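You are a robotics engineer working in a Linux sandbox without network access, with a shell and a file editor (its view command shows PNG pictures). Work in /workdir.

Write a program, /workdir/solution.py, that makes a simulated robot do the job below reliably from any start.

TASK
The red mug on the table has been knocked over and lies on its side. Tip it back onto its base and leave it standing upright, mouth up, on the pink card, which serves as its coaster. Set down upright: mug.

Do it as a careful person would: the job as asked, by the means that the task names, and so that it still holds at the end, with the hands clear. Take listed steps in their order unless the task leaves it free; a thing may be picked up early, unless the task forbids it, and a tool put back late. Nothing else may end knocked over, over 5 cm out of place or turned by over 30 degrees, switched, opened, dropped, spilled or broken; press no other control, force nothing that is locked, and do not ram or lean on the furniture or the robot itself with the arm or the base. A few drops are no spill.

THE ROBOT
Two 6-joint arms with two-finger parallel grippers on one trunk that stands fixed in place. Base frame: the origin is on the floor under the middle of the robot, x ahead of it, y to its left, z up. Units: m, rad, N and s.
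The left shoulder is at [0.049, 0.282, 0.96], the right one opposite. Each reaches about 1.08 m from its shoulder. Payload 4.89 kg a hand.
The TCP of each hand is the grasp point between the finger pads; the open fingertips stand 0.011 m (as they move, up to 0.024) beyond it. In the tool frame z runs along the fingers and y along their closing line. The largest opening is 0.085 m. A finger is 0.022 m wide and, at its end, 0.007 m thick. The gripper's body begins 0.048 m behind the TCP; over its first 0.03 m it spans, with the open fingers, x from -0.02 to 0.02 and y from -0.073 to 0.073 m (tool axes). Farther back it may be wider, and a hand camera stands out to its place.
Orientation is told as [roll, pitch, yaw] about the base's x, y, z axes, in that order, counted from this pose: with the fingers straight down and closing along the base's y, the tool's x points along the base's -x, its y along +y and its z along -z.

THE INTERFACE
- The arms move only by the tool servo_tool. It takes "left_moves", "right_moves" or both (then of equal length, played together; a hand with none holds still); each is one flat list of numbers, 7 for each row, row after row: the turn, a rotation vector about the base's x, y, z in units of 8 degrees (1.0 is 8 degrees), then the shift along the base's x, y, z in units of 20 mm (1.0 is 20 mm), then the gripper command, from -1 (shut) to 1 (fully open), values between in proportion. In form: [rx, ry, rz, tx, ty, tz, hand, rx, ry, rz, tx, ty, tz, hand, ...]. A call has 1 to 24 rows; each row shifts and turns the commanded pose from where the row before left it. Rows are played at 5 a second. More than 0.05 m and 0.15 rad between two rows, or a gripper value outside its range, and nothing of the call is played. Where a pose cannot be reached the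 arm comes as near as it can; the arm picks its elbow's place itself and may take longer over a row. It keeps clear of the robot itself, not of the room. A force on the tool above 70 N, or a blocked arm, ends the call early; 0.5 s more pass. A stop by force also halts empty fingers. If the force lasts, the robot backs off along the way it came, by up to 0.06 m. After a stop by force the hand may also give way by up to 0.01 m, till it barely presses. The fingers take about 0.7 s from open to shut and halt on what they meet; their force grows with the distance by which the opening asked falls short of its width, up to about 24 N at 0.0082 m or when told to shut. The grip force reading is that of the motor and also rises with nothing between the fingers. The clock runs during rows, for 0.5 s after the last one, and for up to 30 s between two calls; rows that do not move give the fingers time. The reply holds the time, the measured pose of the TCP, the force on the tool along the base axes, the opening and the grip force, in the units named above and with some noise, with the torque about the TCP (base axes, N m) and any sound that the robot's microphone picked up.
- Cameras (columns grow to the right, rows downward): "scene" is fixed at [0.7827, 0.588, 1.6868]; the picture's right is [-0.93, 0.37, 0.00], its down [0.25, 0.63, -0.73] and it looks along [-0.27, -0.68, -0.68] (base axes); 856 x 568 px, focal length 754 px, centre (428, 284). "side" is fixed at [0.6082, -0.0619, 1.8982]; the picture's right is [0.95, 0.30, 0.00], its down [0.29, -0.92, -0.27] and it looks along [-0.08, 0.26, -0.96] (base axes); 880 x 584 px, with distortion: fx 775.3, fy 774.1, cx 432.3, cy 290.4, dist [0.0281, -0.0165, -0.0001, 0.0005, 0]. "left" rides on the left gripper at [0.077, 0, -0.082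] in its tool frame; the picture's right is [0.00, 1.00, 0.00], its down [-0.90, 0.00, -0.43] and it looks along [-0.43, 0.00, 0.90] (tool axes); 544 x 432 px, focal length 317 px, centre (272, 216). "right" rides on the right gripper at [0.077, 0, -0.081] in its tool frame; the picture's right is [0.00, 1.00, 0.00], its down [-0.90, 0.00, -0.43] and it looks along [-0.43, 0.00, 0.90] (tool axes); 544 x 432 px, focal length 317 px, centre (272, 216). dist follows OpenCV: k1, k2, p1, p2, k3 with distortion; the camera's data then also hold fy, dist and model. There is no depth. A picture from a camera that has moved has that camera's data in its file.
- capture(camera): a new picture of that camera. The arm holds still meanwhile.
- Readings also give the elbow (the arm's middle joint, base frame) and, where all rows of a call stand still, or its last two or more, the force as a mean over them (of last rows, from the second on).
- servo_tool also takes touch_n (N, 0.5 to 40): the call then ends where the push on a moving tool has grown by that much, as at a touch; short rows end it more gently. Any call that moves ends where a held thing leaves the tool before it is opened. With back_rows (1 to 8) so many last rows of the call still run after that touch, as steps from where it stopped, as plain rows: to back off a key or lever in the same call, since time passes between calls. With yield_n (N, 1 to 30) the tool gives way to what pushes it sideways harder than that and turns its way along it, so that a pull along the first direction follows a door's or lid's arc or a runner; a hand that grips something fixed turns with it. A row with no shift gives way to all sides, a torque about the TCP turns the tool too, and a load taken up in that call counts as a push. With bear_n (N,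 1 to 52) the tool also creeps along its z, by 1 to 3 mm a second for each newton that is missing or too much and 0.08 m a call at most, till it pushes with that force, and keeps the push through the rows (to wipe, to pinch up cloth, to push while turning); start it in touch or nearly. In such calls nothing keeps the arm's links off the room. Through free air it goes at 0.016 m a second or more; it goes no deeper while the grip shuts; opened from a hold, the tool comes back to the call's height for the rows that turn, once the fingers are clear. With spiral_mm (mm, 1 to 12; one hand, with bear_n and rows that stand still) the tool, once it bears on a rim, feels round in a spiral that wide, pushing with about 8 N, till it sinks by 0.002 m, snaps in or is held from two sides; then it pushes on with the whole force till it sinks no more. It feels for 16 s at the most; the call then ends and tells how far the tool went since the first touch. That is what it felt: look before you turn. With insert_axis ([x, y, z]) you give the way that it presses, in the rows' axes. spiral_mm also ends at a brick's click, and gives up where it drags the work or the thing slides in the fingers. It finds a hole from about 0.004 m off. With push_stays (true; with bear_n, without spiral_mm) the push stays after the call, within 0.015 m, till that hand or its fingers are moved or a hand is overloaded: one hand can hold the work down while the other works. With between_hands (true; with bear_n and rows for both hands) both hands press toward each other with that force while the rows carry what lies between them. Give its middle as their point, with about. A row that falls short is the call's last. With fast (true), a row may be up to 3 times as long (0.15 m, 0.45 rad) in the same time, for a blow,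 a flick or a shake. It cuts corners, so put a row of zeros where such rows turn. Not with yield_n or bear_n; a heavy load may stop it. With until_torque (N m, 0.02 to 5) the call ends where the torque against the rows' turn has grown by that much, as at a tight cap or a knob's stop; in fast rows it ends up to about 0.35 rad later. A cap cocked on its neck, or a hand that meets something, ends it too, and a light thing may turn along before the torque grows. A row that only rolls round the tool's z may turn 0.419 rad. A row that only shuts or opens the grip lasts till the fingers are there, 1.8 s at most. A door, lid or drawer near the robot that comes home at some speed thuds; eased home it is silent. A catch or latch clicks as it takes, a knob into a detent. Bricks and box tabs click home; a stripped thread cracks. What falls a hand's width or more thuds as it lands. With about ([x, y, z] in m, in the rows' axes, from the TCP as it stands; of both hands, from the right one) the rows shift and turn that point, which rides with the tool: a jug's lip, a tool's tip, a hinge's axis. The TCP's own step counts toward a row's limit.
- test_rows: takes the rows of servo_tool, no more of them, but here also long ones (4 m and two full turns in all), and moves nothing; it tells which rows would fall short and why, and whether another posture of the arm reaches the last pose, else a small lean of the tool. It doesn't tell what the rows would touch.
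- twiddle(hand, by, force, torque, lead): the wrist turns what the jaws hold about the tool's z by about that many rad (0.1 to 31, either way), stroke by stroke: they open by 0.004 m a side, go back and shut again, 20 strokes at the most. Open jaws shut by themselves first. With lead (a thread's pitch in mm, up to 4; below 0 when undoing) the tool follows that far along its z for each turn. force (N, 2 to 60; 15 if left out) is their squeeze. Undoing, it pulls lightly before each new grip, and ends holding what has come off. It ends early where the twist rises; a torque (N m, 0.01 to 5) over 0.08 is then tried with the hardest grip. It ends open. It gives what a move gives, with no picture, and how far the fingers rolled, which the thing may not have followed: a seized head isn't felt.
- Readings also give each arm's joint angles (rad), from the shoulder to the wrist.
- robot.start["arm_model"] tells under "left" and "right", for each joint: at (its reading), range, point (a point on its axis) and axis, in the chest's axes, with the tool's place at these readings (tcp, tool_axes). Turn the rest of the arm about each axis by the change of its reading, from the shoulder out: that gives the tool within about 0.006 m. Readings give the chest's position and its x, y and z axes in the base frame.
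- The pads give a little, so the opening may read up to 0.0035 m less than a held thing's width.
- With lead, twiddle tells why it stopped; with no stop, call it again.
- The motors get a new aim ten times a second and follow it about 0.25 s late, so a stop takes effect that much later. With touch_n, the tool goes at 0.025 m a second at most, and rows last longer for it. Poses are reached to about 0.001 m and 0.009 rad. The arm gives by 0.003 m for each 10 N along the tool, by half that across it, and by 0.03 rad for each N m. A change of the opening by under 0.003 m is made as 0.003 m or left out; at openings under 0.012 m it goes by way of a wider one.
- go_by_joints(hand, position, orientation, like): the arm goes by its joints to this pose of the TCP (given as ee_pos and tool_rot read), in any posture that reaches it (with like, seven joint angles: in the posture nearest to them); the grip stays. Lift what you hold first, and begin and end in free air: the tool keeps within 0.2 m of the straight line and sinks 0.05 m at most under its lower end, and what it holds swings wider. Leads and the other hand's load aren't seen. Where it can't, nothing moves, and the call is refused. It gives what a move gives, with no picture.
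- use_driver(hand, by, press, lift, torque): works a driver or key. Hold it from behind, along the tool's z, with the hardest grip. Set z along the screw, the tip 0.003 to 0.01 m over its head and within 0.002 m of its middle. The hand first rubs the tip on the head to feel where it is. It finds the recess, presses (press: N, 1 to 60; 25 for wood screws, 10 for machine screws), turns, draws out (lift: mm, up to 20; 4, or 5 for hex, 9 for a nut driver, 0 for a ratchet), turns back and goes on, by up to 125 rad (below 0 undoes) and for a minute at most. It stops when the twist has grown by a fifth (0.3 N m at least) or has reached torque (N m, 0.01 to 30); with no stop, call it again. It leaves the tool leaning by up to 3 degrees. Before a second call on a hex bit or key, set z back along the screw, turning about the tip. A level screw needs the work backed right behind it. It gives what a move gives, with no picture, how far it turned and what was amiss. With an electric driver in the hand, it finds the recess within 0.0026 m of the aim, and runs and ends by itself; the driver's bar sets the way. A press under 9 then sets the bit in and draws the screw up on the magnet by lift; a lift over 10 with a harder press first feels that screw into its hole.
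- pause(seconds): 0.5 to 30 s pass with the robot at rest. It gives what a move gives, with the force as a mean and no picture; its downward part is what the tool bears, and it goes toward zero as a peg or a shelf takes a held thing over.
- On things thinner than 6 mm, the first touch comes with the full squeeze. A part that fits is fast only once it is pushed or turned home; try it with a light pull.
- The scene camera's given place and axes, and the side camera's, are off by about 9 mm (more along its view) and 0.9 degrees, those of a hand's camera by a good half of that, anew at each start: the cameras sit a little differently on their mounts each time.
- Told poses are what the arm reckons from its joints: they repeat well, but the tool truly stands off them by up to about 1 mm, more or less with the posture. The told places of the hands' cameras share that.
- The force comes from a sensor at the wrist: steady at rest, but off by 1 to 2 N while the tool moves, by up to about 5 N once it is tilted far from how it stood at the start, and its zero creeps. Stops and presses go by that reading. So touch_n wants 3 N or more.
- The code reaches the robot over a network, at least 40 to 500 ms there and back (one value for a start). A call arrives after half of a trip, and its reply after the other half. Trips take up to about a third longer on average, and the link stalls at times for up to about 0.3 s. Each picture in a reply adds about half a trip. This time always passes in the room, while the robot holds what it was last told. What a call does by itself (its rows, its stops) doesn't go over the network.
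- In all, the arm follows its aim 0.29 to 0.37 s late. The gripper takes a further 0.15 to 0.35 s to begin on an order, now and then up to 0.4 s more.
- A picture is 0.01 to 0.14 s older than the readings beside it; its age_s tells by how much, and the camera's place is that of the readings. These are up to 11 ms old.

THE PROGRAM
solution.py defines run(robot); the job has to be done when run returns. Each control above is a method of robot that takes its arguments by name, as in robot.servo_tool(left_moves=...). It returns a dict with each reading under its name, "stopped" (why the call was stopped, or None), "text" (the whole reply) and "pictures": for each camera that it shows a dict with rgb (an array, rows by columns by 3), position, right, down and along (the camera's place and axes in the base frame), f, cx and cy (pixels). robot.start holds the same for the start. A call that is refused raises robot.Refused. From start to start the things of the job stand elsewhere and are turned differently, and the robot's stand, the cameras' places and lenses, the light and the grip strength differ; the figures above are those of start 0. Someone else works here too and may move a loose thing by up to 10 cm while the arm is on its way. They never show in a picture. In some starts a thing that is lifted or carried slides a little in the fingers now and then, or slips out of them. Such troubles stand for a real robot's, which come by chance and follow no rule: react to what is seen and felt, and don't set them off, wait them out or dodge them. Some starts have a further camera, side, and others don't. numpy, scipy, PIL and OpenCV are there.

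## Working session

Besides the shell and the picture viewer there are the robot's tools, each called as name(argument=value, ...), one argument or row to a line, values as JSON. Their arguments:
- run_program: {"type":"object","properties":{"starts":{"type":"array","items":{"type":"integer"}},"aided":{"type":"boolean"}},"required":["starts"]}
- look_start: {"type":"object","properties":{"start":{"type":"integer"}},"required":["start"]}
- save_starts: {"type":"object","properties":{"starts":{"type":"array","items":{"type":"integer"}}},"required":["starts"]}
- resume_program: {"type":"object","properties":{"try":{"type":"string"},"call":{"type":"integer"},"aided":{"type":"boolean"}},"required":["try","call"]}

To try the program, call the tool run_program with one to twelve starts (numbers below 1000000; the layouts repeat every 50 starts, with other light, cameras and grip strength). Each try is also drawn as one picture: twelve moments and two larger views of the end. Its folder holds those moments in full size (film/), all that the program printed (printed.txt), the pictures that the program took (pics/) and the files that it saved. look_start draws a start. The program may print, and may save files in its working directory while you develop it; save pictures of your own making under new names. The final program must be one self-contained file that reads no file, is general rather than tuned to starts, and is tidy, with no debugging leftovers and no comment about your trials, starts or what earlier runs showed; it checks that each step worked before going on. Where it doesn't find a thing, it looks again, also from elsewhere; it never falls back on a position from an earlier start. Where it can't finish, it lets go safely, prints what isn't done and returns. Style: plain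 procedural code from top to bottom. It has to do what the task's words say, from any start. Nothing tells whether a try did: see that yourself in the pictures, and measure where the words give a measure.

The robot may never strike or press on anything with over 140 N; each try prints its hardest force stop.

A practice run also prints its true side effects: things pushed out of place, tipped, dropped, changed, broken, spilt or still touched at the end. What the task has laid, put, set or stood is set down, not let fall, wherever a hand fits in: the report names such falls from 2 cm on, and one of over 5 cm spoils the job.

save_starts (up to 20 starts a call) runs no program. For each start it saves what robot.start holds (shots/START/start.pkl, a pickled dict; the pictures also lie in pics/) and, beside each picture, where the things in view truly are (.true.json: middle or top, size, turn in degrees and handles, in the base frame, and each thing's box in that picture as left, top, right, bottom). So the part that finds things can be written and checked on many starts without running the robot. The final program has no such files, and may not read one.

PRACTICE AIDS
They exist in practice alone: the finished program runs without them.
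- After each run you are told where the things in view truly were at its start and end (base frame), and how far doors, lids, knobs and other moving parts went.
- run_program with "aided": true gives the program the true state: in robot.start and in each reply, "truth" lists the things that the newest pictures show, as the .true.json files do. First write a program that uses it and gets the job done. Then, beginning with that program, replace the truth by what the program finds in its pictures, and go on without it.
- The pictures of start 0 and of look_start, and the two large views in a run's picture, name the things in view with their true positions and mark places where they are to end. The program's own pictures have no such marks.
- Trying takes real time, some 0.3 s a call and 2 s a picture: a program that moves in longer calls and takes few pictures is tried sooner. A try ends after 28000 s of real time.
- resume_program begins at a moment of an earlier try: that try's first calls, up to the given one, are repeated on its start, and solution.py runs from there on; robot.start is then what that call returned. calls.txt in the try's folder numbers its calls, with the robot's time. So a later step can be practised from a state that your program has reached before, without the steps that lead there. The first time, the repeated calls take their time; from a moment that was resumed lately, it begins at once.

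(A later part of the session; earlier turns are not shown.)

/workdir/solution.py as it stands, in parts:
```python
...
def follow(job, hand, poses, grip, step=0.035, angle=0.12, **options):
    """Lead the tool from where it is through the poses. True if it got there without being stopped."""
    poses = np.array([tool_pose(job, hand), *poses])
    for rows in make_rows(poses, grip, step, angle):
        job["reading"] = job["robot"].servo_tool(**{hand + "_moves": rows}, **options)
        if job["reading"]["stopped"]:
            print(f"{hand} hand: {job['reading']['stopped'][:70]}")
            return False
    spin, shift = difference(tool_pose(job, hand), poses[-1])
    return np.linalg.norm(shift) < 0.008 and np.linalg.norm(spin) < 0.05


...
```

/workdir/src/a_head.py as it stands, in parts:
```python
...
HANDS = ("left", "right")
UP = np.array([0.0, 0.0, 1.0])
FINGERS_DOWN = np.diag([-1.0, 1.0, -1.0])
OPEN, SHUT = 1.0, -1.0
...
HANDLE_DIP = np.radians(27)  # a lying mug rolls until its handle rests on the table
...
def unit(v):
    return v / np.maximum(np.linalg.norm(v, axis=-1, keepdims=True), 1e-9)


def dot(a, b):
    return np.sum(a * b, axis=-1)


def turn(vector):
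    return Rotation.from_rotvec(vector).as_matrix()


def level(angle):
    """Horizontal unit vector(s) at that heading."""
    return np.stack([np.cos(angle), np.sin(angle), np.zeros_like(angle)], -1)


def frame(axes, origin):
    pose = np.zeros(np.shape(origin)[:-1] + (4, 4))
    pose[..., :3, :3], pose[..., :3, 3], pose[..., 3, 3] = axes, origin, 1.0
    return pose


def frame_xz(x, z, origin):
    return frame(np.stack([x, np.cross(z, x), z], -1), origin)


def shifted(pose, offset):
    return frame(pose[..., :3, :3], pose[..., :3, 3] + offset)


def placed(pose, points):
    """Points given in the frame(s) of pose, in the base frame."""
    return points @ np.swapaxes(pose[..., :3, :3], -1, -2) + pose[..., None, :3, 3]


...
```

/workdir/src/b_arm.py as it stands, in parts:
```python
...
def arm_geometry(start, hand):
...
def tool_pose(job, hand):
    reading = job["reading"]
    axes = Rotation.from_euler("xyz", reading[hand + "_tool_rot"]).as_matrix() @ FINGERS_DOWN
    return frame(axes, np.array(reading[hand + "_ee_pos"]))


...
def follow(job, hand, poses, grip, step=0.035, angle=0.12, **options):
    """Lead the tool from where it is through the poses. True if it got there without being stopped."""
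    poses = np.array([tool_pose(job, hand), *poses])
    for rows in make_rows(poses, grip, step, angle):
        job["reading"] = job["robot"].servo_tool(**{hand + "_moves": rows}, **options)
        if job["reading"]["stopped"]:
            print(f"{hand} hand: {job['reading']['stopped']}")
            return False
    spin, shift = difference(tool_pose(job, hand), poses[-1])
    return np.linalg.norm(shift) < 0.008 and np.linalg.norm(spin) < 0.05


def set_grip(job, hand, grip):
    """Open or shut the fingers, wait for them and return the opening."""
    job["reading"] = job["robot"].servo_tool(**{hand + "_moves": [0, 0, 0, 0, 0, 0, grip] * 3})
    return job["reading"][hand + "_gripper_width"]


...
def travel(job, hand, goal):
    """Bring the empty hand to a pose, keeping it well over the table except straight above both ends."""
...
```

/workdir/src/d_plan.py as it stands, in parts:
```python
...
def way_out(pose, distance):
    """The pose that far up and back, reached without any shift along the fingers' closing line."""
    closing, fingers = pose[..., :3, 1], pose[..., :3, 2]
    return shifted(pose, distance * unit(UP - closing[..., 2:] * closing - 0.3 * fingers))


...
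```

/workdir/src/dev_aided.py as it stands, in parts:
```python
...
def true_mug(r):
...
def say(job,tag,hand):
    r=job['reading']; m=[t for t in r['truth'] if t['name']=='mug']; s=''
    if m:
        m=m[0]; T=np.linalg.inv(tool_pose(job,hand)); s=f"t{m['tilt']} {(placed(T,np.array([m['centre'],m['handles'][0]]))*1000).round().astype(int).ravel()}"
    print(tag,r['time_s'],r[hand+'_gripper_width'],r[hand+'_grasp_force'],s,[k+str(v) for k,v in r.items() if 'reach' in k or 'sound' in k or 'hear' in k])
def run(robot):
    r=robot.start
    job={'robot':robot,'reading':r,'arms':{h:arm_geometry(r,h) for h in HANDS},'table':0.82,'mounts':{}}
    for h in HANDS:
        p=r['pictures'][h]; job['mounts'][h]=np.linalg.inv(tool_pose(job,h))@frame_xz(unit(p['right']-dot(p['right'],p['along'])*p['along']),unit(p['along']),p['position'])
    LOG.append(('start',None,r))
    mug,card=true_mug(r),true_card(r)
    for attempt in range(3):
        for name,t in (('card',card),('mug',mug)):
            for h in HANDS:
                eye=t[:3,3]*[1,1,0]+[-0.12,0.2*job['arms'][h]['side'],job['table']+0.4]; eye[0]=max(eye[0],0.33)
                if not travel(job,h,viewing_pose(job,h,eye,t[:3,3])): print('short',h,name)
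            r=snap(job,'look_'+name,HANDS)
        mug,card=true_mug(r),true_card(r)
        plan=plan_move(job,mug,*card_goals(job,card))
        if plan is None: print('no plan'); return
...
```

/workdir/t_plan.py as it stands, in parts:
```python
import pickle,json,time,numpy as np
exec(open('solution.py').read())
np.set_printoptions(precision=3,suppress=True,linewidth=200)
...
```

```bash
cd /workdir; python3 - <<'E'
s=open('src/a_head.py').read()+open('src/b_arm.py').read()+open('src/d_plan.py').read()+open('src/dev_aided.py').read()
s=s[:s.index("    for attempt in range(3):")]+'''
    hand='left'
    travel(job,'right',frame(FINGERS_DOWN,np.array([.4,-.42,1.25])))
    for sl,h,d,ar in [(30,0.0,0.008,-126),(30,0.012,0.006,-121),(20,0.0,0.008,-121),(20,0.005,0.004,-126),(20,0.005,0.004,-131),(20,0.005,0.004,-117),(20,0.022,0.0,-117)]:
        mug=true_mug(job['reading'])
        slant,around=np.radians([sl,ar])
        fingers = -np.cos(slant) * level(around) - np.sin(slant) * UP
        across = (np.cos(slant) * UP - np.sin(slant) * level(around))
        grip=frame_xz(across, fingers, UP*h-d*level(around))
        if sl==30 and h==0: travel(job,hand,way_out(mug@grip,0.05))
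        follow(job,hand,[way_out(mug@grip,0.03)],OPEN)
        follow(job,hand,[mug@grip],OPEN,step=0.003,touch_n=4)
        T=np.linalg.inv(tool_pose(job,hand))@mug
        print(sl,h,d,ar,'rim corner in tool',placed(T,np.array([level(around)*0.039+UP*0.0475])).round(4),(tool_pose(job,hand)-mug@grip)[:3,3].round(4),job['reading']['left_contact_force'])
        set_grip(job,hand,0.53); say(job,'shut',hand); print(job['reading']['left_contact_force'])
        set_grip(job,hand,OPEN)
        follow(job,hand,[way_out(mug@grip,0.04)],OPEN)
'''
s=s.replace("{job['reading']['stopped']}","{job['reading']['stopped'][:70]}")
open('solution.py','w').write(s)
E
```

```text
(no output)
```

run_program(
  starts=[4],
  aided=true,
)

```text
start 4: the program ran to its end; ended at 75 s after 38 calls; force stops 0; side effects: none; picture: runs/007_start4/film.png
truly, at the start (base frame, m): mug middle [0.748, 0.055, 0.851], turned -73.0 degrees; job card top [0.39, 0.018, 0.822], turned 76.0 degrees
truly, at the end (base frame, m): mug middle [0.744, 0.062, 0.851], turned -73.0 degrees; job card top [0.39, 0.018, 0.822], turned 76.0 degrees; pencil middle [0.873, -0.011, 0.824], turned -140.0 degrees; pronged insert middle [0.58, -0.014, 0.856], slid to 0.0 (shut 0.0, open 0.009); leg block middle [0.58, -0.014, 0.835], turned 135.0 degrees; third standing dowel middle [0.933, -0.106, 0.856], slid to 0.0 (shut 0.0, open 0.012); second rail bolt middle [1.025, -0.028, 0.861], slid to 0.0 (shut 0.0, open 0.006); leg plate middle [1.025, -0.028, 0.855], turned 135.0 degrees; rubber mallet middle [0.909, -0.258, 0.849], turned 135.0 degrees; fourth bottom nail middle [1.08, 0.041, 0.922], slid to 0.0 (shut 0.0, open 0.012); second standing dowel middle [1.004, -0.177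, 0.856], slid to 0.0 (shut 0.0, open 0.012); dowelled rail middle [1.004, -0.177, 0.835], turned 135.0 degrees; desk leg rail middle [1.089, -0.092, 0.837], turned 135.0 degrees; glue bottle middle [0.696, -0.293, 0.907], turned -145.0 degrees; job card middle [0.39, 0.018, 0.821], turned -99.0 degrees; pin hammer middle [1.062, 0.205, 0.83], turned -135.0 degrees
truly, parts that move: pronged insert slides from 0 (shut) to 9 (open) mm: 0 at the start, 0 to 0 on the way, 0 at the end; third standing dowel slides from 0 (shut) to 12 (open) mm: 0 at the start, 0 to 0 on the way, 0 at the end; second rail bolt slides from 0 (shut) to 6 (open) mm: 0 at the start, 0 to 0 on the way, 0 at the end; fourth bottom nail slides from 0 (shut) to 12 (open) mm: 0 at the start, 0 to 0 on the way, 0 at the end; second standing dowel slides from 0 (shut) to 12 (open) mm: 0 at the start, 0 to 0 on the way, 0 at the end
left hand: stopped in row 11 (left hand): the force on the tool changed by as muc
30 0.0 0.008 -126 rim corner in tool [[ 0.0213 -0.0002 -0.0542]] [0.0015 0.0021 0.0105] [-1.0, 0.8, 1.9]
shut 16.5 0.0768 22.6 t89 [ 5 14 13 27 58 37] []
[1.7, -0.1, 1.4]
left hand: stopped in row 11 (left hand): the force on the tool changed by as muc
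30 0.012 0.006 -121 rim corner in tool [[ 0.011   0.0003 -0.0491]] [0.0011 0.0011 0.0081] [0.3, 0.9, 1.0]
shut 24.9 0.0784 22.6 t89 [-6 15 18 14 61 38] []
[1.4, 0.1, 0.8]
left hand: stopped in row 12 (left hand): the force on the tool changed by as muc
20 0.0 0.008 -121 rim corner in tool [[ 0.0298 -0.0001 -0.0553]] [0.0006 0.0002 0.0052] [-0.3, 0.8, 1.7]
shut 34.2 0.0774 22.2 t89 [ 1 15  7 18 61 30] []
[0.4, 1.1, 1.2]
left hand: stopped in row 13 (left hand): the force on the tool changed by as muc
20 0.005 0.004 -126 rim corner in tool [[ 0.0248  0.0003 -0.0536]] [0.0007 0.0006 0.0011] [-0.1, 1.1, 0.3]
shut 43.0 0.0768 22.3 t89 [-1 15 10 17 58 37] []
[0.7, 0.3, 1.5]
left hand: stopped in row 13 (left hand): the force on the tool changed by as muc
20 0.005 0.004 -131 rim corner in tool [[ 0.0252 -0.     -0.0536]] [0.0003 0.0004 0.0014] [-0.4, 0.4, 0.4]
shut 52.4 0.0768 22.8 t89 [-2 13 11 18 55 41] []
[0.8, 0.2, -0.3]
left hand: stopped in row 13 (left hand): the force on the tool changed by as muc
20 0.005 0.004 -117 rim corner in tool [[ 0.0253  0.0004 -0.0546]] [-0.0001  0.0003  0.0004] [0.5, 0.6, 0.6]
shut 63.0 0.0784 22.9 t89 [-3 16  7 13 64 27] []
[1.0, 0.6, 1.5]
left hand: stopped in row 12 (left hand): the force on the tool changed by as muc
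20 0.022 0.0 -117 rim corner in tool [[ 0.0107  0.0002 -0.0424]] [0.0009 0.0003 0.0028] [0.8, 0.7, 0.6]
shut 72.2 0.0794 22.1 t90 [-18  15  22  -2  62  43] []
[1.3, 1.3, 5.1]
```

```bash
cd /workdir; cat > dev.py <<'E'
import pickle,json,glob,time,os,sys
exec(open('src/a_head.py').read()+open('src/b_arm.py').read())
np.set_printoptions(precision=3,suppress=True,linewidth=200)
def true_mug(r):
    m=[t for t in r['truth'] if t['name']=='mug']
    if not m: return None
    m=m[0]; c=np.array(m['centre']); h=np.array(m['handles'][0])
    if m['tilt']>60:
        x=level(np.radians(m['yaw'])); x=x*np.cos(HANDLE_DIP)-UP*np.sin(HANDLE_DIP)
        a=level(np.radians(m['yaw']+90)); a=a*np.sign(dot(h-c,a))
        return frame_xz(x,a,c-x*0.019)
    x=level(np.radians(m['yaw']))
    return frame_xz(x,UP,c-x*0.019)
def true_card(r):
    t=[t for t in r['truth'] if t['name']=='job card' and 'top' in t]
    if not t: return None
    return frame(turn(UP*np.radians(t[0]['yaw']+5)),np.array(t[0]['top']))
def load_start(s):
    r=pickle.load(open(f'shots/{s}/start.pkl','rb')); r['truth']=sum([json.load(open(f))['things'] for f in glob.glob(f'shots/{s}/pics/*.true.json')],[]); return r
def pproj(p,X):
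    d=X-p['position']; z=d@p['along']; return np.stack([p['cx']+p['f']*(d@p['right'])/z,p['cy']+p['f']*(d@p['down'])/z],-1)
E
cat > t_col.py <<'E'
exec(open('dev.py').read())
def col(p,X):
    uv=pproj(p,X).round().astype(int); H,W=p['rgb'].shape[:2]
    ok=(uv[:,0]>=0)&(uv[:,0]<W)&(uv[:,1]>=0)&(uv[:,1]<H)
    if ok.sum()<len(X)*.8: return None
    return np.median(p['rgb'][uv[ok,1],uv[ok,0]].astype(float),0)
D={}
def add(k,c,t=None):
    if c is not None and c.max()>70: D.setdefault(k,[]).append([np.log(c[0]/c[1]),np.log(c[2]/c[1]),c[1]]+([np.log(c[2]/c[0])-np.log(t[2]/t[0])] if t is not None else []))
items=[(c,p,load_start(s)) for s in range(20) for c,p in load_start(s)['pictures'].items()]
for f in glob.glob('runs/00[56]*/log.pkl'):
    for t,c,r in pickle.load(open(f,'rb')):
        if t in('look_card','look_mug','pre'): items.append((c,r['pictures'][c],r))
g=np.array([[x,y,0] for x in np.linspace(-1,1,5) for y in np.linspace(-1,1,5)])
print(set(p.get('model') for c,p,r in items), max(abs(p['dist'][0]) for c,p,r in items if 'dist' in p))
for c,p,r in items:
    k='h' if c in HANDS else 'f'; m=true_mug(r); cd=true_card(r)
    if m is None or cd is None or abs(m[2,2])>.2 or m[2,3]<.8: continue
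    add(k+'card',col(p,placed(cd,g*[.04,.02,0])))
    t=col(p,m[:3,3]*[1,1,0]+[-0.02,0.13,0.82]+g*0.04); add(k+'table',t)
    add(k+'mug',col(p,m[:3,3]+UP*0.035+g*0.01))
    e=placed(np.linalg.inv(m),p['position'][None])[0]
    if abs(e[2])-0.0475>0.3*np.linalg.norm(e) and t is not None and t.max()>70: add(k+('mouth' if e[2]>0 else 'base'),col(p,placed(m,g*0.012+UP*0.0475*np.sign(e[2]))),t)
for k,v in sorted(D.items()):
    print(k,len(v),*np.percentile(np.array(v),[0,5,50,95,100],axis=0).T.round(2))
E
python3 t_col.py
```

```text
{None, 'radial'} 0.0281
fbase 6 [0.07 0.09 0.17 0.18 0.18] [-0.3  -0.3  -0.25 -0.18 -0.16] [100.   103.5  130.5  143.75 146.  ] [-0.05 -0.04  0.02  0.05  0.06]
fcard 40 [0.   0.06 0.19 0.25 0.33] [0.   0.05 0.09 0.13 0.15] [144.   174.55 198.   239.05 255.  ]
fmouth 2 [0.09 0.09 0.1  0.11 0.11] [-0.14 -0.14 -0.13 -0.12 -0.11] [115.   115.25 117.5  119.75 120.  ] [0.14 0.14 0.15 0.16 0.16]
fmug 40 [0.84 0.89 1.01 1.07 1.11] [-0.15 -0.11 -0.05  0.    0.02] [ 63.    66.85  79.    97.2  110.  ]
ftable 37 [0.   0.07 0.1  0.13 0.15] [-0.36 -0.3  -0.22 -0.2  -0.17] [154.  166.8 197.  235.6 254. ]
hbase 62 [0.03 0.09 0.15 0.2  0.25] [-0.33 -0.31 -0.27 -0.17 -0.08] [ 65.   97.1 134.5 152.  164. ] [-0.41 -0.39  0.03  0.12  0.28]
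hcard 84 [0.06 0.11 0.21 0.31 0.36] [-0.08  0.06  0.1   0.18  0.22] [ 65.  144.  192.  221.7 228. ]
hmouth 1 [0.08 0.08 0.08 0.08 0.08] [-0.09 -0.09 -0.09 -0.09 -0.09] [148. 148. 148. 148. 148.] [0.23 0.23 0.23 0.23 0.23]
hmug 108 [0.07 0.81 1.01 1.12 1.16] [-0.12 -0.11 -0.07 -0.01  0.08] [56.   61.   71.   82.65 90.  ]
htable 94 [-0.12  0.01  0.14  0.21  0.25] [-0.37 -0.37 -0.31 -0.05  0.09] [ 65.   90.3 166.5 201.  220. ]
```

```bash
cd /workdir; cat > src/c1_see.py <<'E'

# ---------------------------------------------------------------- pictures

def camera_pose(picture):
    along = unit(np.array(picture["along"]))
    right = unit(picture["right"] - dot(picture["right"], along) * along)
    return frame_xz(right, along, np.array(picture["position"]))


def make_view(picture, correction=np.eye(4)):
    """A picture with its camera and the colour measures in which each thing stands out."""
    rgb = np.asarray(picture["rgb"], np.float32)
    if picture.get("dist") is not None and len(picture["dist"]) == 5:
        matrix = np.array([[picture["f"], 0, picture["cx"]], [0, picture.get("fy", picture["f"]), picture["cy"]], [0, 0, 1]])
        rgb = cv2.undistort(rgb, matrix, np.array(picture["dist"], float))
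    red, green, blue = np.moveaxis(cv2.GaussianBlur(rgb, (0, 0), 0.8) + 1.0, -1, 0)
    return {"pose": camera_pose(picture) @ correction, "f": picture["f"],
            "centre": np.array([picture["cx"], picture["cy"]]) - 0.5, "hidden": np.zeros(red.shape, np.uint8),
            "red": red - green, "pink": blue - green, "pale": blue - red, "dark": -green,
            "tint": np.dstack([np.log(red / green), np.log(blue / green), np.log(green)])}


def project(view, points):
    """Pixels and depths of points."""
    local = (points - view["pose"][:3, 3]) @ view["pose"][:3, :3]
    return view["centre"] + view["f"] * local[..., :2] / np.maximum(local[..., 2:], 1e-3), local[..., 2]


def sight_line(view, pixels):
    local = (pixels - view["centre"]) / view["f"]
    return unit(np.concatenate([local, np.ones_like(local[..., :1])], -1) @ view["pose"][:3, :3].T)


def sample(image, pixels, outside=np.nan):
    return ndimage.map_coordinates(image, [pixels[..., 1], pixels[..., 0]], order=1, cval=outside, output=np.float32)


def in_sight(view, pixels):
    return sample(view["hidden"], pixels, 1.0) < 0.01


def find_edges(view, pose, curve, reach):
    """Search across a model curve for its edge: model points, pixel normals, edge pixels, and how many were in sight.

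    A curve is (points, a point on its inner side, colour measure, 1 if that is higher inside or else -1)."""
    points, inner, measure, sign = curve
    pixels, depth = project(view, placed(pose, points))
    normals = unit(np.gradient(pixels, axis=0)[:, ::-1] * [1, -1])
    normals *= np.sign(dot(normals, pixels - project(view, placed(pose, inner[None]))[0]))[:, None]
    width = max(reach * view["f"] / max(np.median(depth), 0.03), 2.0)
    offsets = np.linspace(-width - 1, width + 1, 2 * int(2 * width) + 5)
    profiles = sign * sample(view[measure], pixels[:, None] + offsets[:, None] * normals[:, None])
    fall = np.nan_to_num(profiles[:, :-4] - profiles[:, 4:])
    peak = np.clip(np.argmax(fall * (1 - 0.4 * (offsets[2:-2] / width) ** 2), axis=1), 1, fall.shape[1] - 2)
    before, top, after = (fall[np.arange(len(peak)), peak + k] for k in (-1, 0, 1))
    fraction = np.clip((after - before) / np.maximum(4 * top - 2 * before - 2 * after, 1e-3), -1, 1)
    edges = pixels + (offsets[peak + 2] + fraction * (offsets[1] - offsets[0]))[:, None] * normals
    seen = in_sight(view, pixels) & (depth > 0.02)
    good = seen & in_sight(view, edges) & (top > 6)
    return points[good], normals[good], edges[good], seen.sum()


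def fit_outline(views, outline, pose_of, spread, reaches):
    """Fit a thing's outline to the edges in the views. pose_of maps offsets of about that spread to its pose.

    Returns the pose and the share of the outline in sight that lies on an edge."""
    values, spread = np.zeros(len(spread)), np.array(spread)
    for reach in reaches:
        pose, matches, count = pose_of(values * spread), [], 0
        for view in views:
            eye = placed(np.linalg.inv(pose), view["pose"][None, :3, 3])[0]
            found = [find_edges(view, pose, curve, reach) for curve in outline(eye)]
            count += sum(part[3] for part in found)
            if found:
                matches.append([view] + [np.concatenate([part[k] for part in found]) for k in range(3)])
        if sum(len(match[1]) for match in matches) < 12:
            return pose, 0.0

        def errors(trial):
            at = pose_of(trial * spread)
            return np.concatenate([dot(project(view, placed(at, points))[0] - edges, normals)
                                   for view, points, normals, edges in matches] + [trial])

        result = least_squares(errors, values, loss="soft_l1" if reach > 0.005 else "cauchy", x_scale="jac", max_nfev=12)
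        values = result.x
    return pose_of(values * spread), np.exp(-0.5 * (result.fun[:-len(values)] / 1.2) ** 2).sum() / max(count, 1)


def nudged(pose, offsets):
    """The pose shifted and turned along its own axes by six offsets."""
    return pose @ frame(turn(offsets[3:]), offsets[:3])


# ---------------------------------------------------------------- the hand cameras

FINGER_TIP, FINGER_TOP, FINGER_SIDE = 0.0110, 0.0090, -0.0110


def finger_outline(half):
    """Edges of the finger pads as the hand's own camera sees them, in the tool frame."""
    curves = []
    for side in (1, -1):
        inner = np.array([0.004, side * (half + 0.004), -0.005])
        for first, last, count in (([FINGER_TOP, half + 0.0015, FINGER_TIP], [FINGER_TOP, half + 0.0055, FINGER_TIP], 10),
                                   ([0.005, half, FINGER_TIP], [-0.005, half, FINGER_TIP], 10),
                                   ([FINGER_SIDE, half, 0.003], [FINGER_SIDE, half, -0.02], 16)):
            curves.append((np.linspace(first, last, count) * [1, side, 1], inner, "dark", 1))
    return curves


def calibrate(job, hand, pictures):
    """The correction of a hand camera's given pose that puts its open fingers where its pictures show them."""
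    view = make_view(pictures[0])
    view["pose"] = job["mounts"][hand]
    view["dark"] = np.mean([make_view(picture)["dark"] for picture in pictures], axis=0)
    curves = finger_outline(job["reading"][hand + "_gripper_width"] / 2)
    fits = []
    for across, down in itertools.product((0.0, -0.005, 0.005), repeat=2):
        guess = shifted(np.eye(4), view["pose"][:3, :2] @ [across, down])
        fits.append(fit_outline([view], lambda eye: curves, lambda v: nudged(guess, v),
                                [0.003] * 3 + [0.002] * 3, (0.005, 0.003, 0.0015)))
    pose, share = max(fits, key=lambda fit: fit[1])
    return np.linalg.inv(pose @ view["pose"]) @ view["pose"], share


def hand_view(job, hand, picture):
    """A view from a hand camera, corrected, with the part that its fingers cover marked as hidden."""
    view = make_view(picture, job["corrections"][hand])
    own = dict(view, pose=job["mounts"][hand] @ job["corrections"][hand])
    half = job["reading"][hand + "_gripper_width"] / 2
    finger = np.array([[x * wide, half + y, z] for x in (-1, 1) for wide, y, z in (
        (0.012, -0.001, 0.012), (0.012, 0.009, 0.012), (0.012, 0.017, -0.002), (0.012, -0.001, -0.04), (0.02, 0.04, -0.035))])
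    for side in (1, -1):
        hull = cv2.convexHull(np.round(project(own, finger * [1, side, 1])[0]).astype(np.int32))
        cv2.fillConvexPoly(view["hidden"], hull, 1)
    return view

E
cat > t_cal.py <<'E'
exec(open('dev.py').read()+open('src/c1_see.py').read())
from PIL import Image
def mkjob(r):
    job={'reading':r,'arms':{h:arm_geometry(r,h) for h in HANDS},'table':0.82,'mounts':{},'corrections':{}}
    for h in HANDS: job['mounts'][h]=np.linalg.inv(tool_pose(job,h))@camera_pose(r['pictures'][h])
    return job
def overlay(pic,view,pose,curves,box,k=4):
    im=np.ascontiguousarray(cv2.resize(pic['rgb'],None,fx=k,fy=k,interpolation=cv2.INTER_CUBIC))
    for c in curves:
        for p in project(view,placed(pose,c[0]))[0]: cv2.circle(im,tuple(np.round((p+.5)*k-.5).astype(int).tolist()),1,(0,255,0),-1)
    cs,_=cv2.findContours(cv2.resize(view['hidden'],None,fx=k,fy=k,interpolation=0),0,1); cv2.drawContours(im,cs,-1,(0,0,255),1)
    return Image.fromarray(im).crop([int(b*k) for b in box])
if __name__=='__main__':
  out=[];ims=[];t=time.time()
  for s in range(20):
    r=load_start(s); job=mkjob(r)
    for h in HANDS:
        C,sh=calibrate(job,h,[r['pictures'][h]]); job['corrections'][h]=C
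        out.append(np.r_[C[:3,3]*1000,np.degrees(Rotation.from_matrix(C[:3,:3]).as_rotvec()),sh])
        if s in(2,3):
            v=hand_view(job,h,r['pictures'][h]); v['pose']=job['mounts'][h]@C
            ims.append(overlay(r['pictures'][h],v,np.eye(4),finger_outline(0.0426),(0,250,544,432),3))
  out=np.array(out); print(time.time()-t,out.mean(0),out.std(0),np.sort(out[:,6]).round(2))
  o=Image.new('RGB',(1632,546*2))
  for i,im in enumerate(ims[:2]): o.paste(im,(0,546*i))
  o.save('view/m.png')
E
python3 t_cal.py
```

```text
6.23302435874939 [ 0.247 -0.507  1.029  0.037  0.002  0.014  0.908] [3.322 3.093 5.159 0.013 0.245 0.255 0.065] [0.59 0.81 0.83 0.84 0.84 0.86 0.87 0.88 0.88 0.89 0.89 0.89 0.89 0.9  0.91 0.91 0.91 0.91 0.92 0.92 0.92 0.92 0.93 0.93 0.93 0.93 0.93 0.94 0.95 0.95 0.95 0.95 0.95 0.96 0.96 0.96 0.97 0.97 0.97
 0.98]
```

View /workdir/view/m.png

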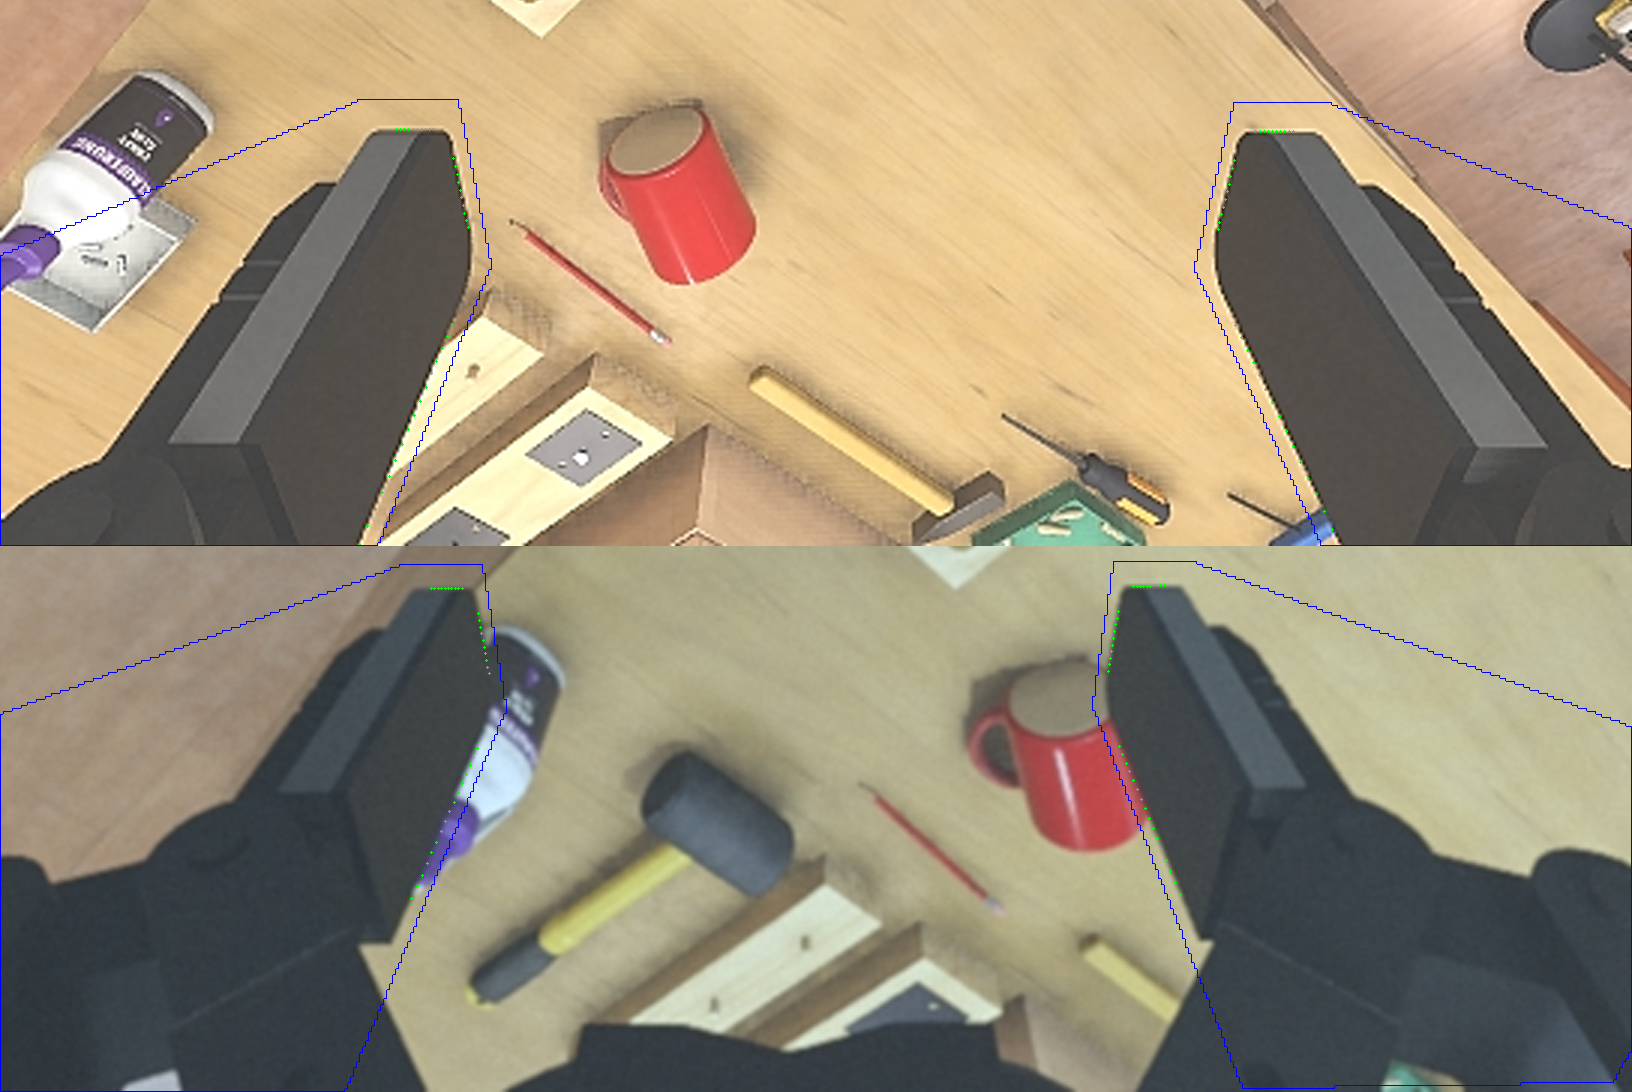

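```bash
cd /workdir && ls && ls src runs && cat src/a_head.py src/b_arm.py
```

```text
cal0.py
crop.py
dev.py
explore1.py
kin.py
logm.py
mont.py
pics
runs
shots
solution.py
src
start0
summ.py
t_cal.py
t_col.py
t_plan.py
view
runs:
002_start0
003_start0
004_start0
005_start1
005_start12
005_start19
005_start2
005_start3
005_start4
005_start5
005_start9
006_start1
006_start2
006_start3
006_start5
007_start4

src:
a_head.py
b_arm.py
c1_see.py
d_plan.py
dev_aided.py
"""Stand the fallen red mug upright on the pink card.

The hand cameras find the mug, the card and the clutter. One hand takes the mug round its body,
turns it upright low over the table and sets it on the card by touch. The result is then looked
at again, and the same steps are repeated from whatever state the mug is in until it is right.
"""
import itertools

import cv2
import numpy as np
from scipy import ndimage
from scipy.optimize import least_squares
from scipy.spatial.transform import Rotation

HANDS = ("left", "right")
UP = np.array([0.0, 0.0, 1.0])
FINGERS_DOWN = np.diag([-1.0, 1.0, -1.0])
OPEN, SHUT = 1.0, -1.0

# The mug's frame: origin in the middle of its body, z towards the mouth, x towards the handle.
MUG_RADIUS, MUG_HEIGHT = 0.039, 0.095
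HANDLE = np.array([[0.043, 0, 0.029], [0.057, 0, 0.029], [0.067, 0, 0.021], [0.071, 0, 0.008],
                   [0.067, 0, -0.007], [0.057, 0, -0.019], [0.043, 0, -0.028]])
HANDLE_DIP = np.radians(27)  # a lying mug rolls until its handle rests on the table
CARD_SIZE = np.array([0.127, 0.076])


# ---------------------------------------------------------------- geometry

def unit(v):
    return v / np.maximum(np.linalg.norm(v, axis=-1, keepdims=True), 1e-9)


def dot(a, b):
    return np.sum(a * b, axis=-1)


def turn(vector):
    return Rotation.from_rotvec(vector).as_matrix()


def level(angle):
    """Horizontal unit vector(s) at that heading."""
    return np.stack([np.cos(angle), np.sin(angle), np.zeros_like(angle)], -1)


def frame(axes, origin):
    pose = np.zeros(np.shape(origin)[:-1] + (4, 4))
    pose[..., :3, :3], pose[..., :3, 3], pose[..., 3, 3] = axes, origin, 1.0
    return pose


def frame_xz(x, z, origin):
    return frame(np.stack([x, np.cross(z, x), z], -1), origin)


def shifted(pose, offset):
    return frame(pose[..., :3, :3], pose[..., :3, 3] + offset)


def placed(pose, points):
    """Points given in the frame(s) of pose, in the base frame."""
    return points @ np.swapaxes(pose[..., :3, :3], -1, -2) + pose[..., None, :3, 3]


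def difference(a, b):
    """Turn (rotation vector) and shift that lead from pose(s) a to pose(s) b."""
    spin = Rotation.from_matrix(b[..., :3, :3] @ np.swapaxes(a[..., :3, :3], -1, -2)).as_rotvec()
    return spin, b[..., :3, 3] - a[..., :3, 3]


def lying_pose(centre, heading, side):
    """A mug with its mouth towards heading and its handle to the left (side 1) or right (-1)."""
    axis = level(heading)
    handle = side * np.cos(HANDLE_DIP) * np.cross(UP, axis) - np.sin(HANDLE_DIP) * UP
    return frame_xz(handle, axis, centre)


def standing_pose(centre, heading, mouth=1):
    """A mug with its handle towards heading and its mouth up (1) or down (-1)."""
    return frame_xz(level(heading), mouth * UP, centre)


def underside(mug):
    """How far the lowest point of the mug lies below its middle."""
    rise = np.abs(mug[..., 2, 2])
    body = rise * MUG_HEIGHT / 2 + MUG_RADIUS * np.sqrt(np.maximum(1 - rise ** 2, 0))
    return np.maximum(body, 0.005 - (mug[..., 2, :3] @ HANDLE.T).min(-1))


# ---------------------------------------------------------------- the arms

def arm_geometry(start, hand):
    model = start["arm_model"][hand]
    point = np.array(model["point"]) + start["chest position"]
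    tcp = np.array(model["tcp"]) + start["chest position"]
    axis = np.array(model["axis"])
    return {"base": point[0], "side": 1.0 if hand == "left" else -1.0,
            "offset": dot(point[5] - point[0], axis[1]),
            "upper": np.linalg.norm(np.cross(point[3] - point[1], axis[1])),
            "fore": np.linalg.norm(np.cross(point[4] - point[3], axis[1])),
            "link": abs(dot(point[6] - point[5], axis[5])),
            "tool": abs(dot(tcp - point[5], axis[6])),
            "range": np.delete(np.array(model["range"]), 2, axis=0)}


def solve_arm(arm, poses):
    """Elbow-up joint angles for tool poses, the reach to spare, and the places of the wrist's three housings."""
    x, y, z = (poses[..., :3, k] for k in range(3))
    wrist = poses[..., :3, 3] - arm["tool"] * z
    away = wrist - arm["base"]
    pan = np.arctan2(away[..., 1], away[..., 0])
    pan = pan - np.arcsin(np.clip(arm["offset"] / np.hypot(away[..., 0], away[..., 1]), -1, 1))
    out, left = level(pan), level(pan + np.pi / 2)
    link = unit(np.cross(z, left))
    knuckle = wrist - arm["link"] * link
    ahead, above = dot(knuckle - arm["base"], out), knuckle[..., 2] - arm["base"][2]
    upper, fore, span = arm["upper"], arm["fore"], np.hypot(ahead, above)
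    bend = np.arccos(np.clip((span ** 2 - upper ** 2 - fore ** 2) / (2 * upper * fore), -1, 1))
    lean = np.arctan2(ahead, above) - np.arctan2(fore * np.sin(bend), upper + fore * np.cos(bend))
    joints = np.stack([-arm["side"] * pan, lean, bend, lean + bend + np.arctan2(link[..., 2], dot(link, out)),
                       np.arccos(np.clip(-arm["side"] * dot(z, left), -1, 1)),
                       arm["side"] * np.arctan2(-dot(y, link), -dot(x, link))], -1)
    return joints, upper + fore - span, np.stack([wrist, knuckle, knuckle - arm["offset"] * left], -2)


def tool_poses(arm, joints):
    """The inverse of solve_arm, for rows of joint angles."""
    pan, lean, bend, pitch, swing, roll = joints.T[..., None]
    out, left = level(-arm["side"] * pan[:, 0]), level(-arm["side"] * pan[:, 0] + np.pi / 2)
    link = np.cos(pitch - lean - bend) * out + np.sin(pitch - lean - bend) * UP
    z = np.sin(swing) * np.cross(left, link) - arm["side"] * np.cos(swing) * left
    x = -np.cos(roll) * link + arm["side"] * np.sin(roll) * np.cross(z, link)
    knuckle = (arm["base"] + arm["offset"] * left + arm["upper"] * (np.sin(lean) * out + np.cos(lean) * UP)
               + arm["fore"] * (np.sin(lean + bend) * out + np.cos(lean + bend) * UP))
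    return frame_xz(x, z, knuckle + arm["link"] * link + arm["tool"] * z)


def posture_margin(arm, poses):
    """Room (m) left to the arm's reach, joint ends, wrist singularity and own body; below 0 it is unusable."""
    joints, spare, housings = solve_arm(arm, poses)
    low, high = (arm["range"] + [0.07, -0.07]).T
    low[4], high[4] = 0.3, 2.5
    to_ends = 0.1 * np.minimum(joints - low, high - joints).min(-1)
    to_shoulder = np.linalg.norm(housings[..., :2, :2] - arm["base"][:2], axis=-1).min(-1) - 0.2
    to_trunk = np.maximum(housings[..., 0] - 0.25, housings[..., 2] - arm["base"][2] - 0.05).min(-1)
    return np.min([spare - 0.008, to_ends, to_shoulder, to_trunk], axis=0)


def joint_line(arm, start, end, count=30):
    """Tool poses on the straight line in joint space."""
    first, last = solve_arm(arm, np.array([start, end]))[0]
    poses = tool_poses(arm, np.linspace(first, last, count))
    poses[0], poses[-1] = start, end
    return poses


# ---------------------------------------------------------------- moving

def tool_pose(job, hand):
    reading = job["reading"]
    axes = Rotation.from_euler("xyz", reading[hand + "_tool_rot"]).as_matrix() @ FINGERS_DOWN
    return frame(axes, np.array(reading[hand + "_ee_pos"]))


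def make_rows(poses, grip, step, angle):
    """Servo rows along the poses that start and stop gently, at most step (m) and angle (rad) long."""
    spins, shifts = difference(poses[:-1], poses[1:])
    effort = np.maximum(np.linalg.norm(shifts, axis=1) / step, np.linalg.norm(spins, axis=1) / angle)
    marks = np.r_[0, np.cumsum(effort + 1e-6)]
    rows = []
    calls = int(marks[-1] / 20) + 1
    count = int(marks[-1] / calls + 1) + (2 if marks[-1] > 1 else 0)
    speed = np.minimum(np.minimum(np.arange(count), np.arange(count)[::-1]) + 1, 3)
    progress = np.r_[0, np.cumsum(speed)] / speed.sum()
    for call in range(calls):
        where = np.interp((call + progress) / calls * marks[-1], marks, np.arange(len(poses)))
        index = np.minimum(where.astype(int), len(poses) - 2)
        part = (where - index)[:, None]
        aims = frame(turn(spins[index] * part) @ poses[index, :3, :3], poses[index, :3, 3] + shifts[index] * part)
        spin, shift = difference(aims[:-1], aims[1:])
        rows.append(np.c_[spin / np.radians(8), shift / 0.02, np.full(count, grip)].ravel().tolist())
    return rows


def follow(job, hand, poses, grip, step=0.035, angle=0.12, **options):
    """Lead the tool from where it is through the poses. True if it got there without being stopped."""
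    poses = np.array([tool_pose(job, hand), *poses])
    for rows in make_rows(poses, grip, step, angle):
        job["reading"] = job["robot"].servo_tool(**{hand + "_moves": rows}, **options)
        if job["reading"]["stopped"]:
            print(f"{hand} hand: {job['reading']['stopped']}")
            return False
    spin, shift = difference(tool_pose(job, hand), poses[-1])
    return np.linalg.norm(shift) < 0.008 and np.linalg.norm(spin) < 0.05


def set_grip(job, hand, grip):
    """Open or shut the fingers, wait for them and return the opening."""
    job["reading"] = job["robot"].servo_tool(**{hand + "_moves": [0, 0, 0, 0, 0, 0, grip] * 3})
    return job["reading"][hand + "_gripper_width"]


def holds_mug(job, hand):
    width, force = job["reading"][hand + "_gripper_width"], job["reading"][hand + "_grasp_force"]
    return 2 * MUG_RADIUS - 0.008 < width < 2 * MUG_RADIUS + 0.004 and force > 5


def travel(job, hand, goal):
    """Bring the empty hand to a pose, keeping it well over the table except straight above both ends."""
    arm, safe = job["arms"][hand], job["table"] + 0.2
    here = tool_pose(job, hand)
    first, last = (shifted(pose, UP * max(safe - pose[2, 3], 0)) for pose in (here, goal))
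    poses = joint_line(arm, first, last)
    poses[:, 2, 3] = np.maximum(poses[:, 2, 3], safe)
    return follow(job, hand, [*poses, goal], OPEN)


def viewing_pose(job, hand, eye, target):
    """The tool pose that puts the hand's camera at eye with the target in the open part of its picture."""
    along = unit(target - eye)
    right = unit(np.array([0.0, 1.0, 0.0]) - along[1] * along)
    along = turn(-0.1 * right) @ along
    return frame_xz(right, along, eye) @ np.linalg.inv(job["mounts"][hand])
```

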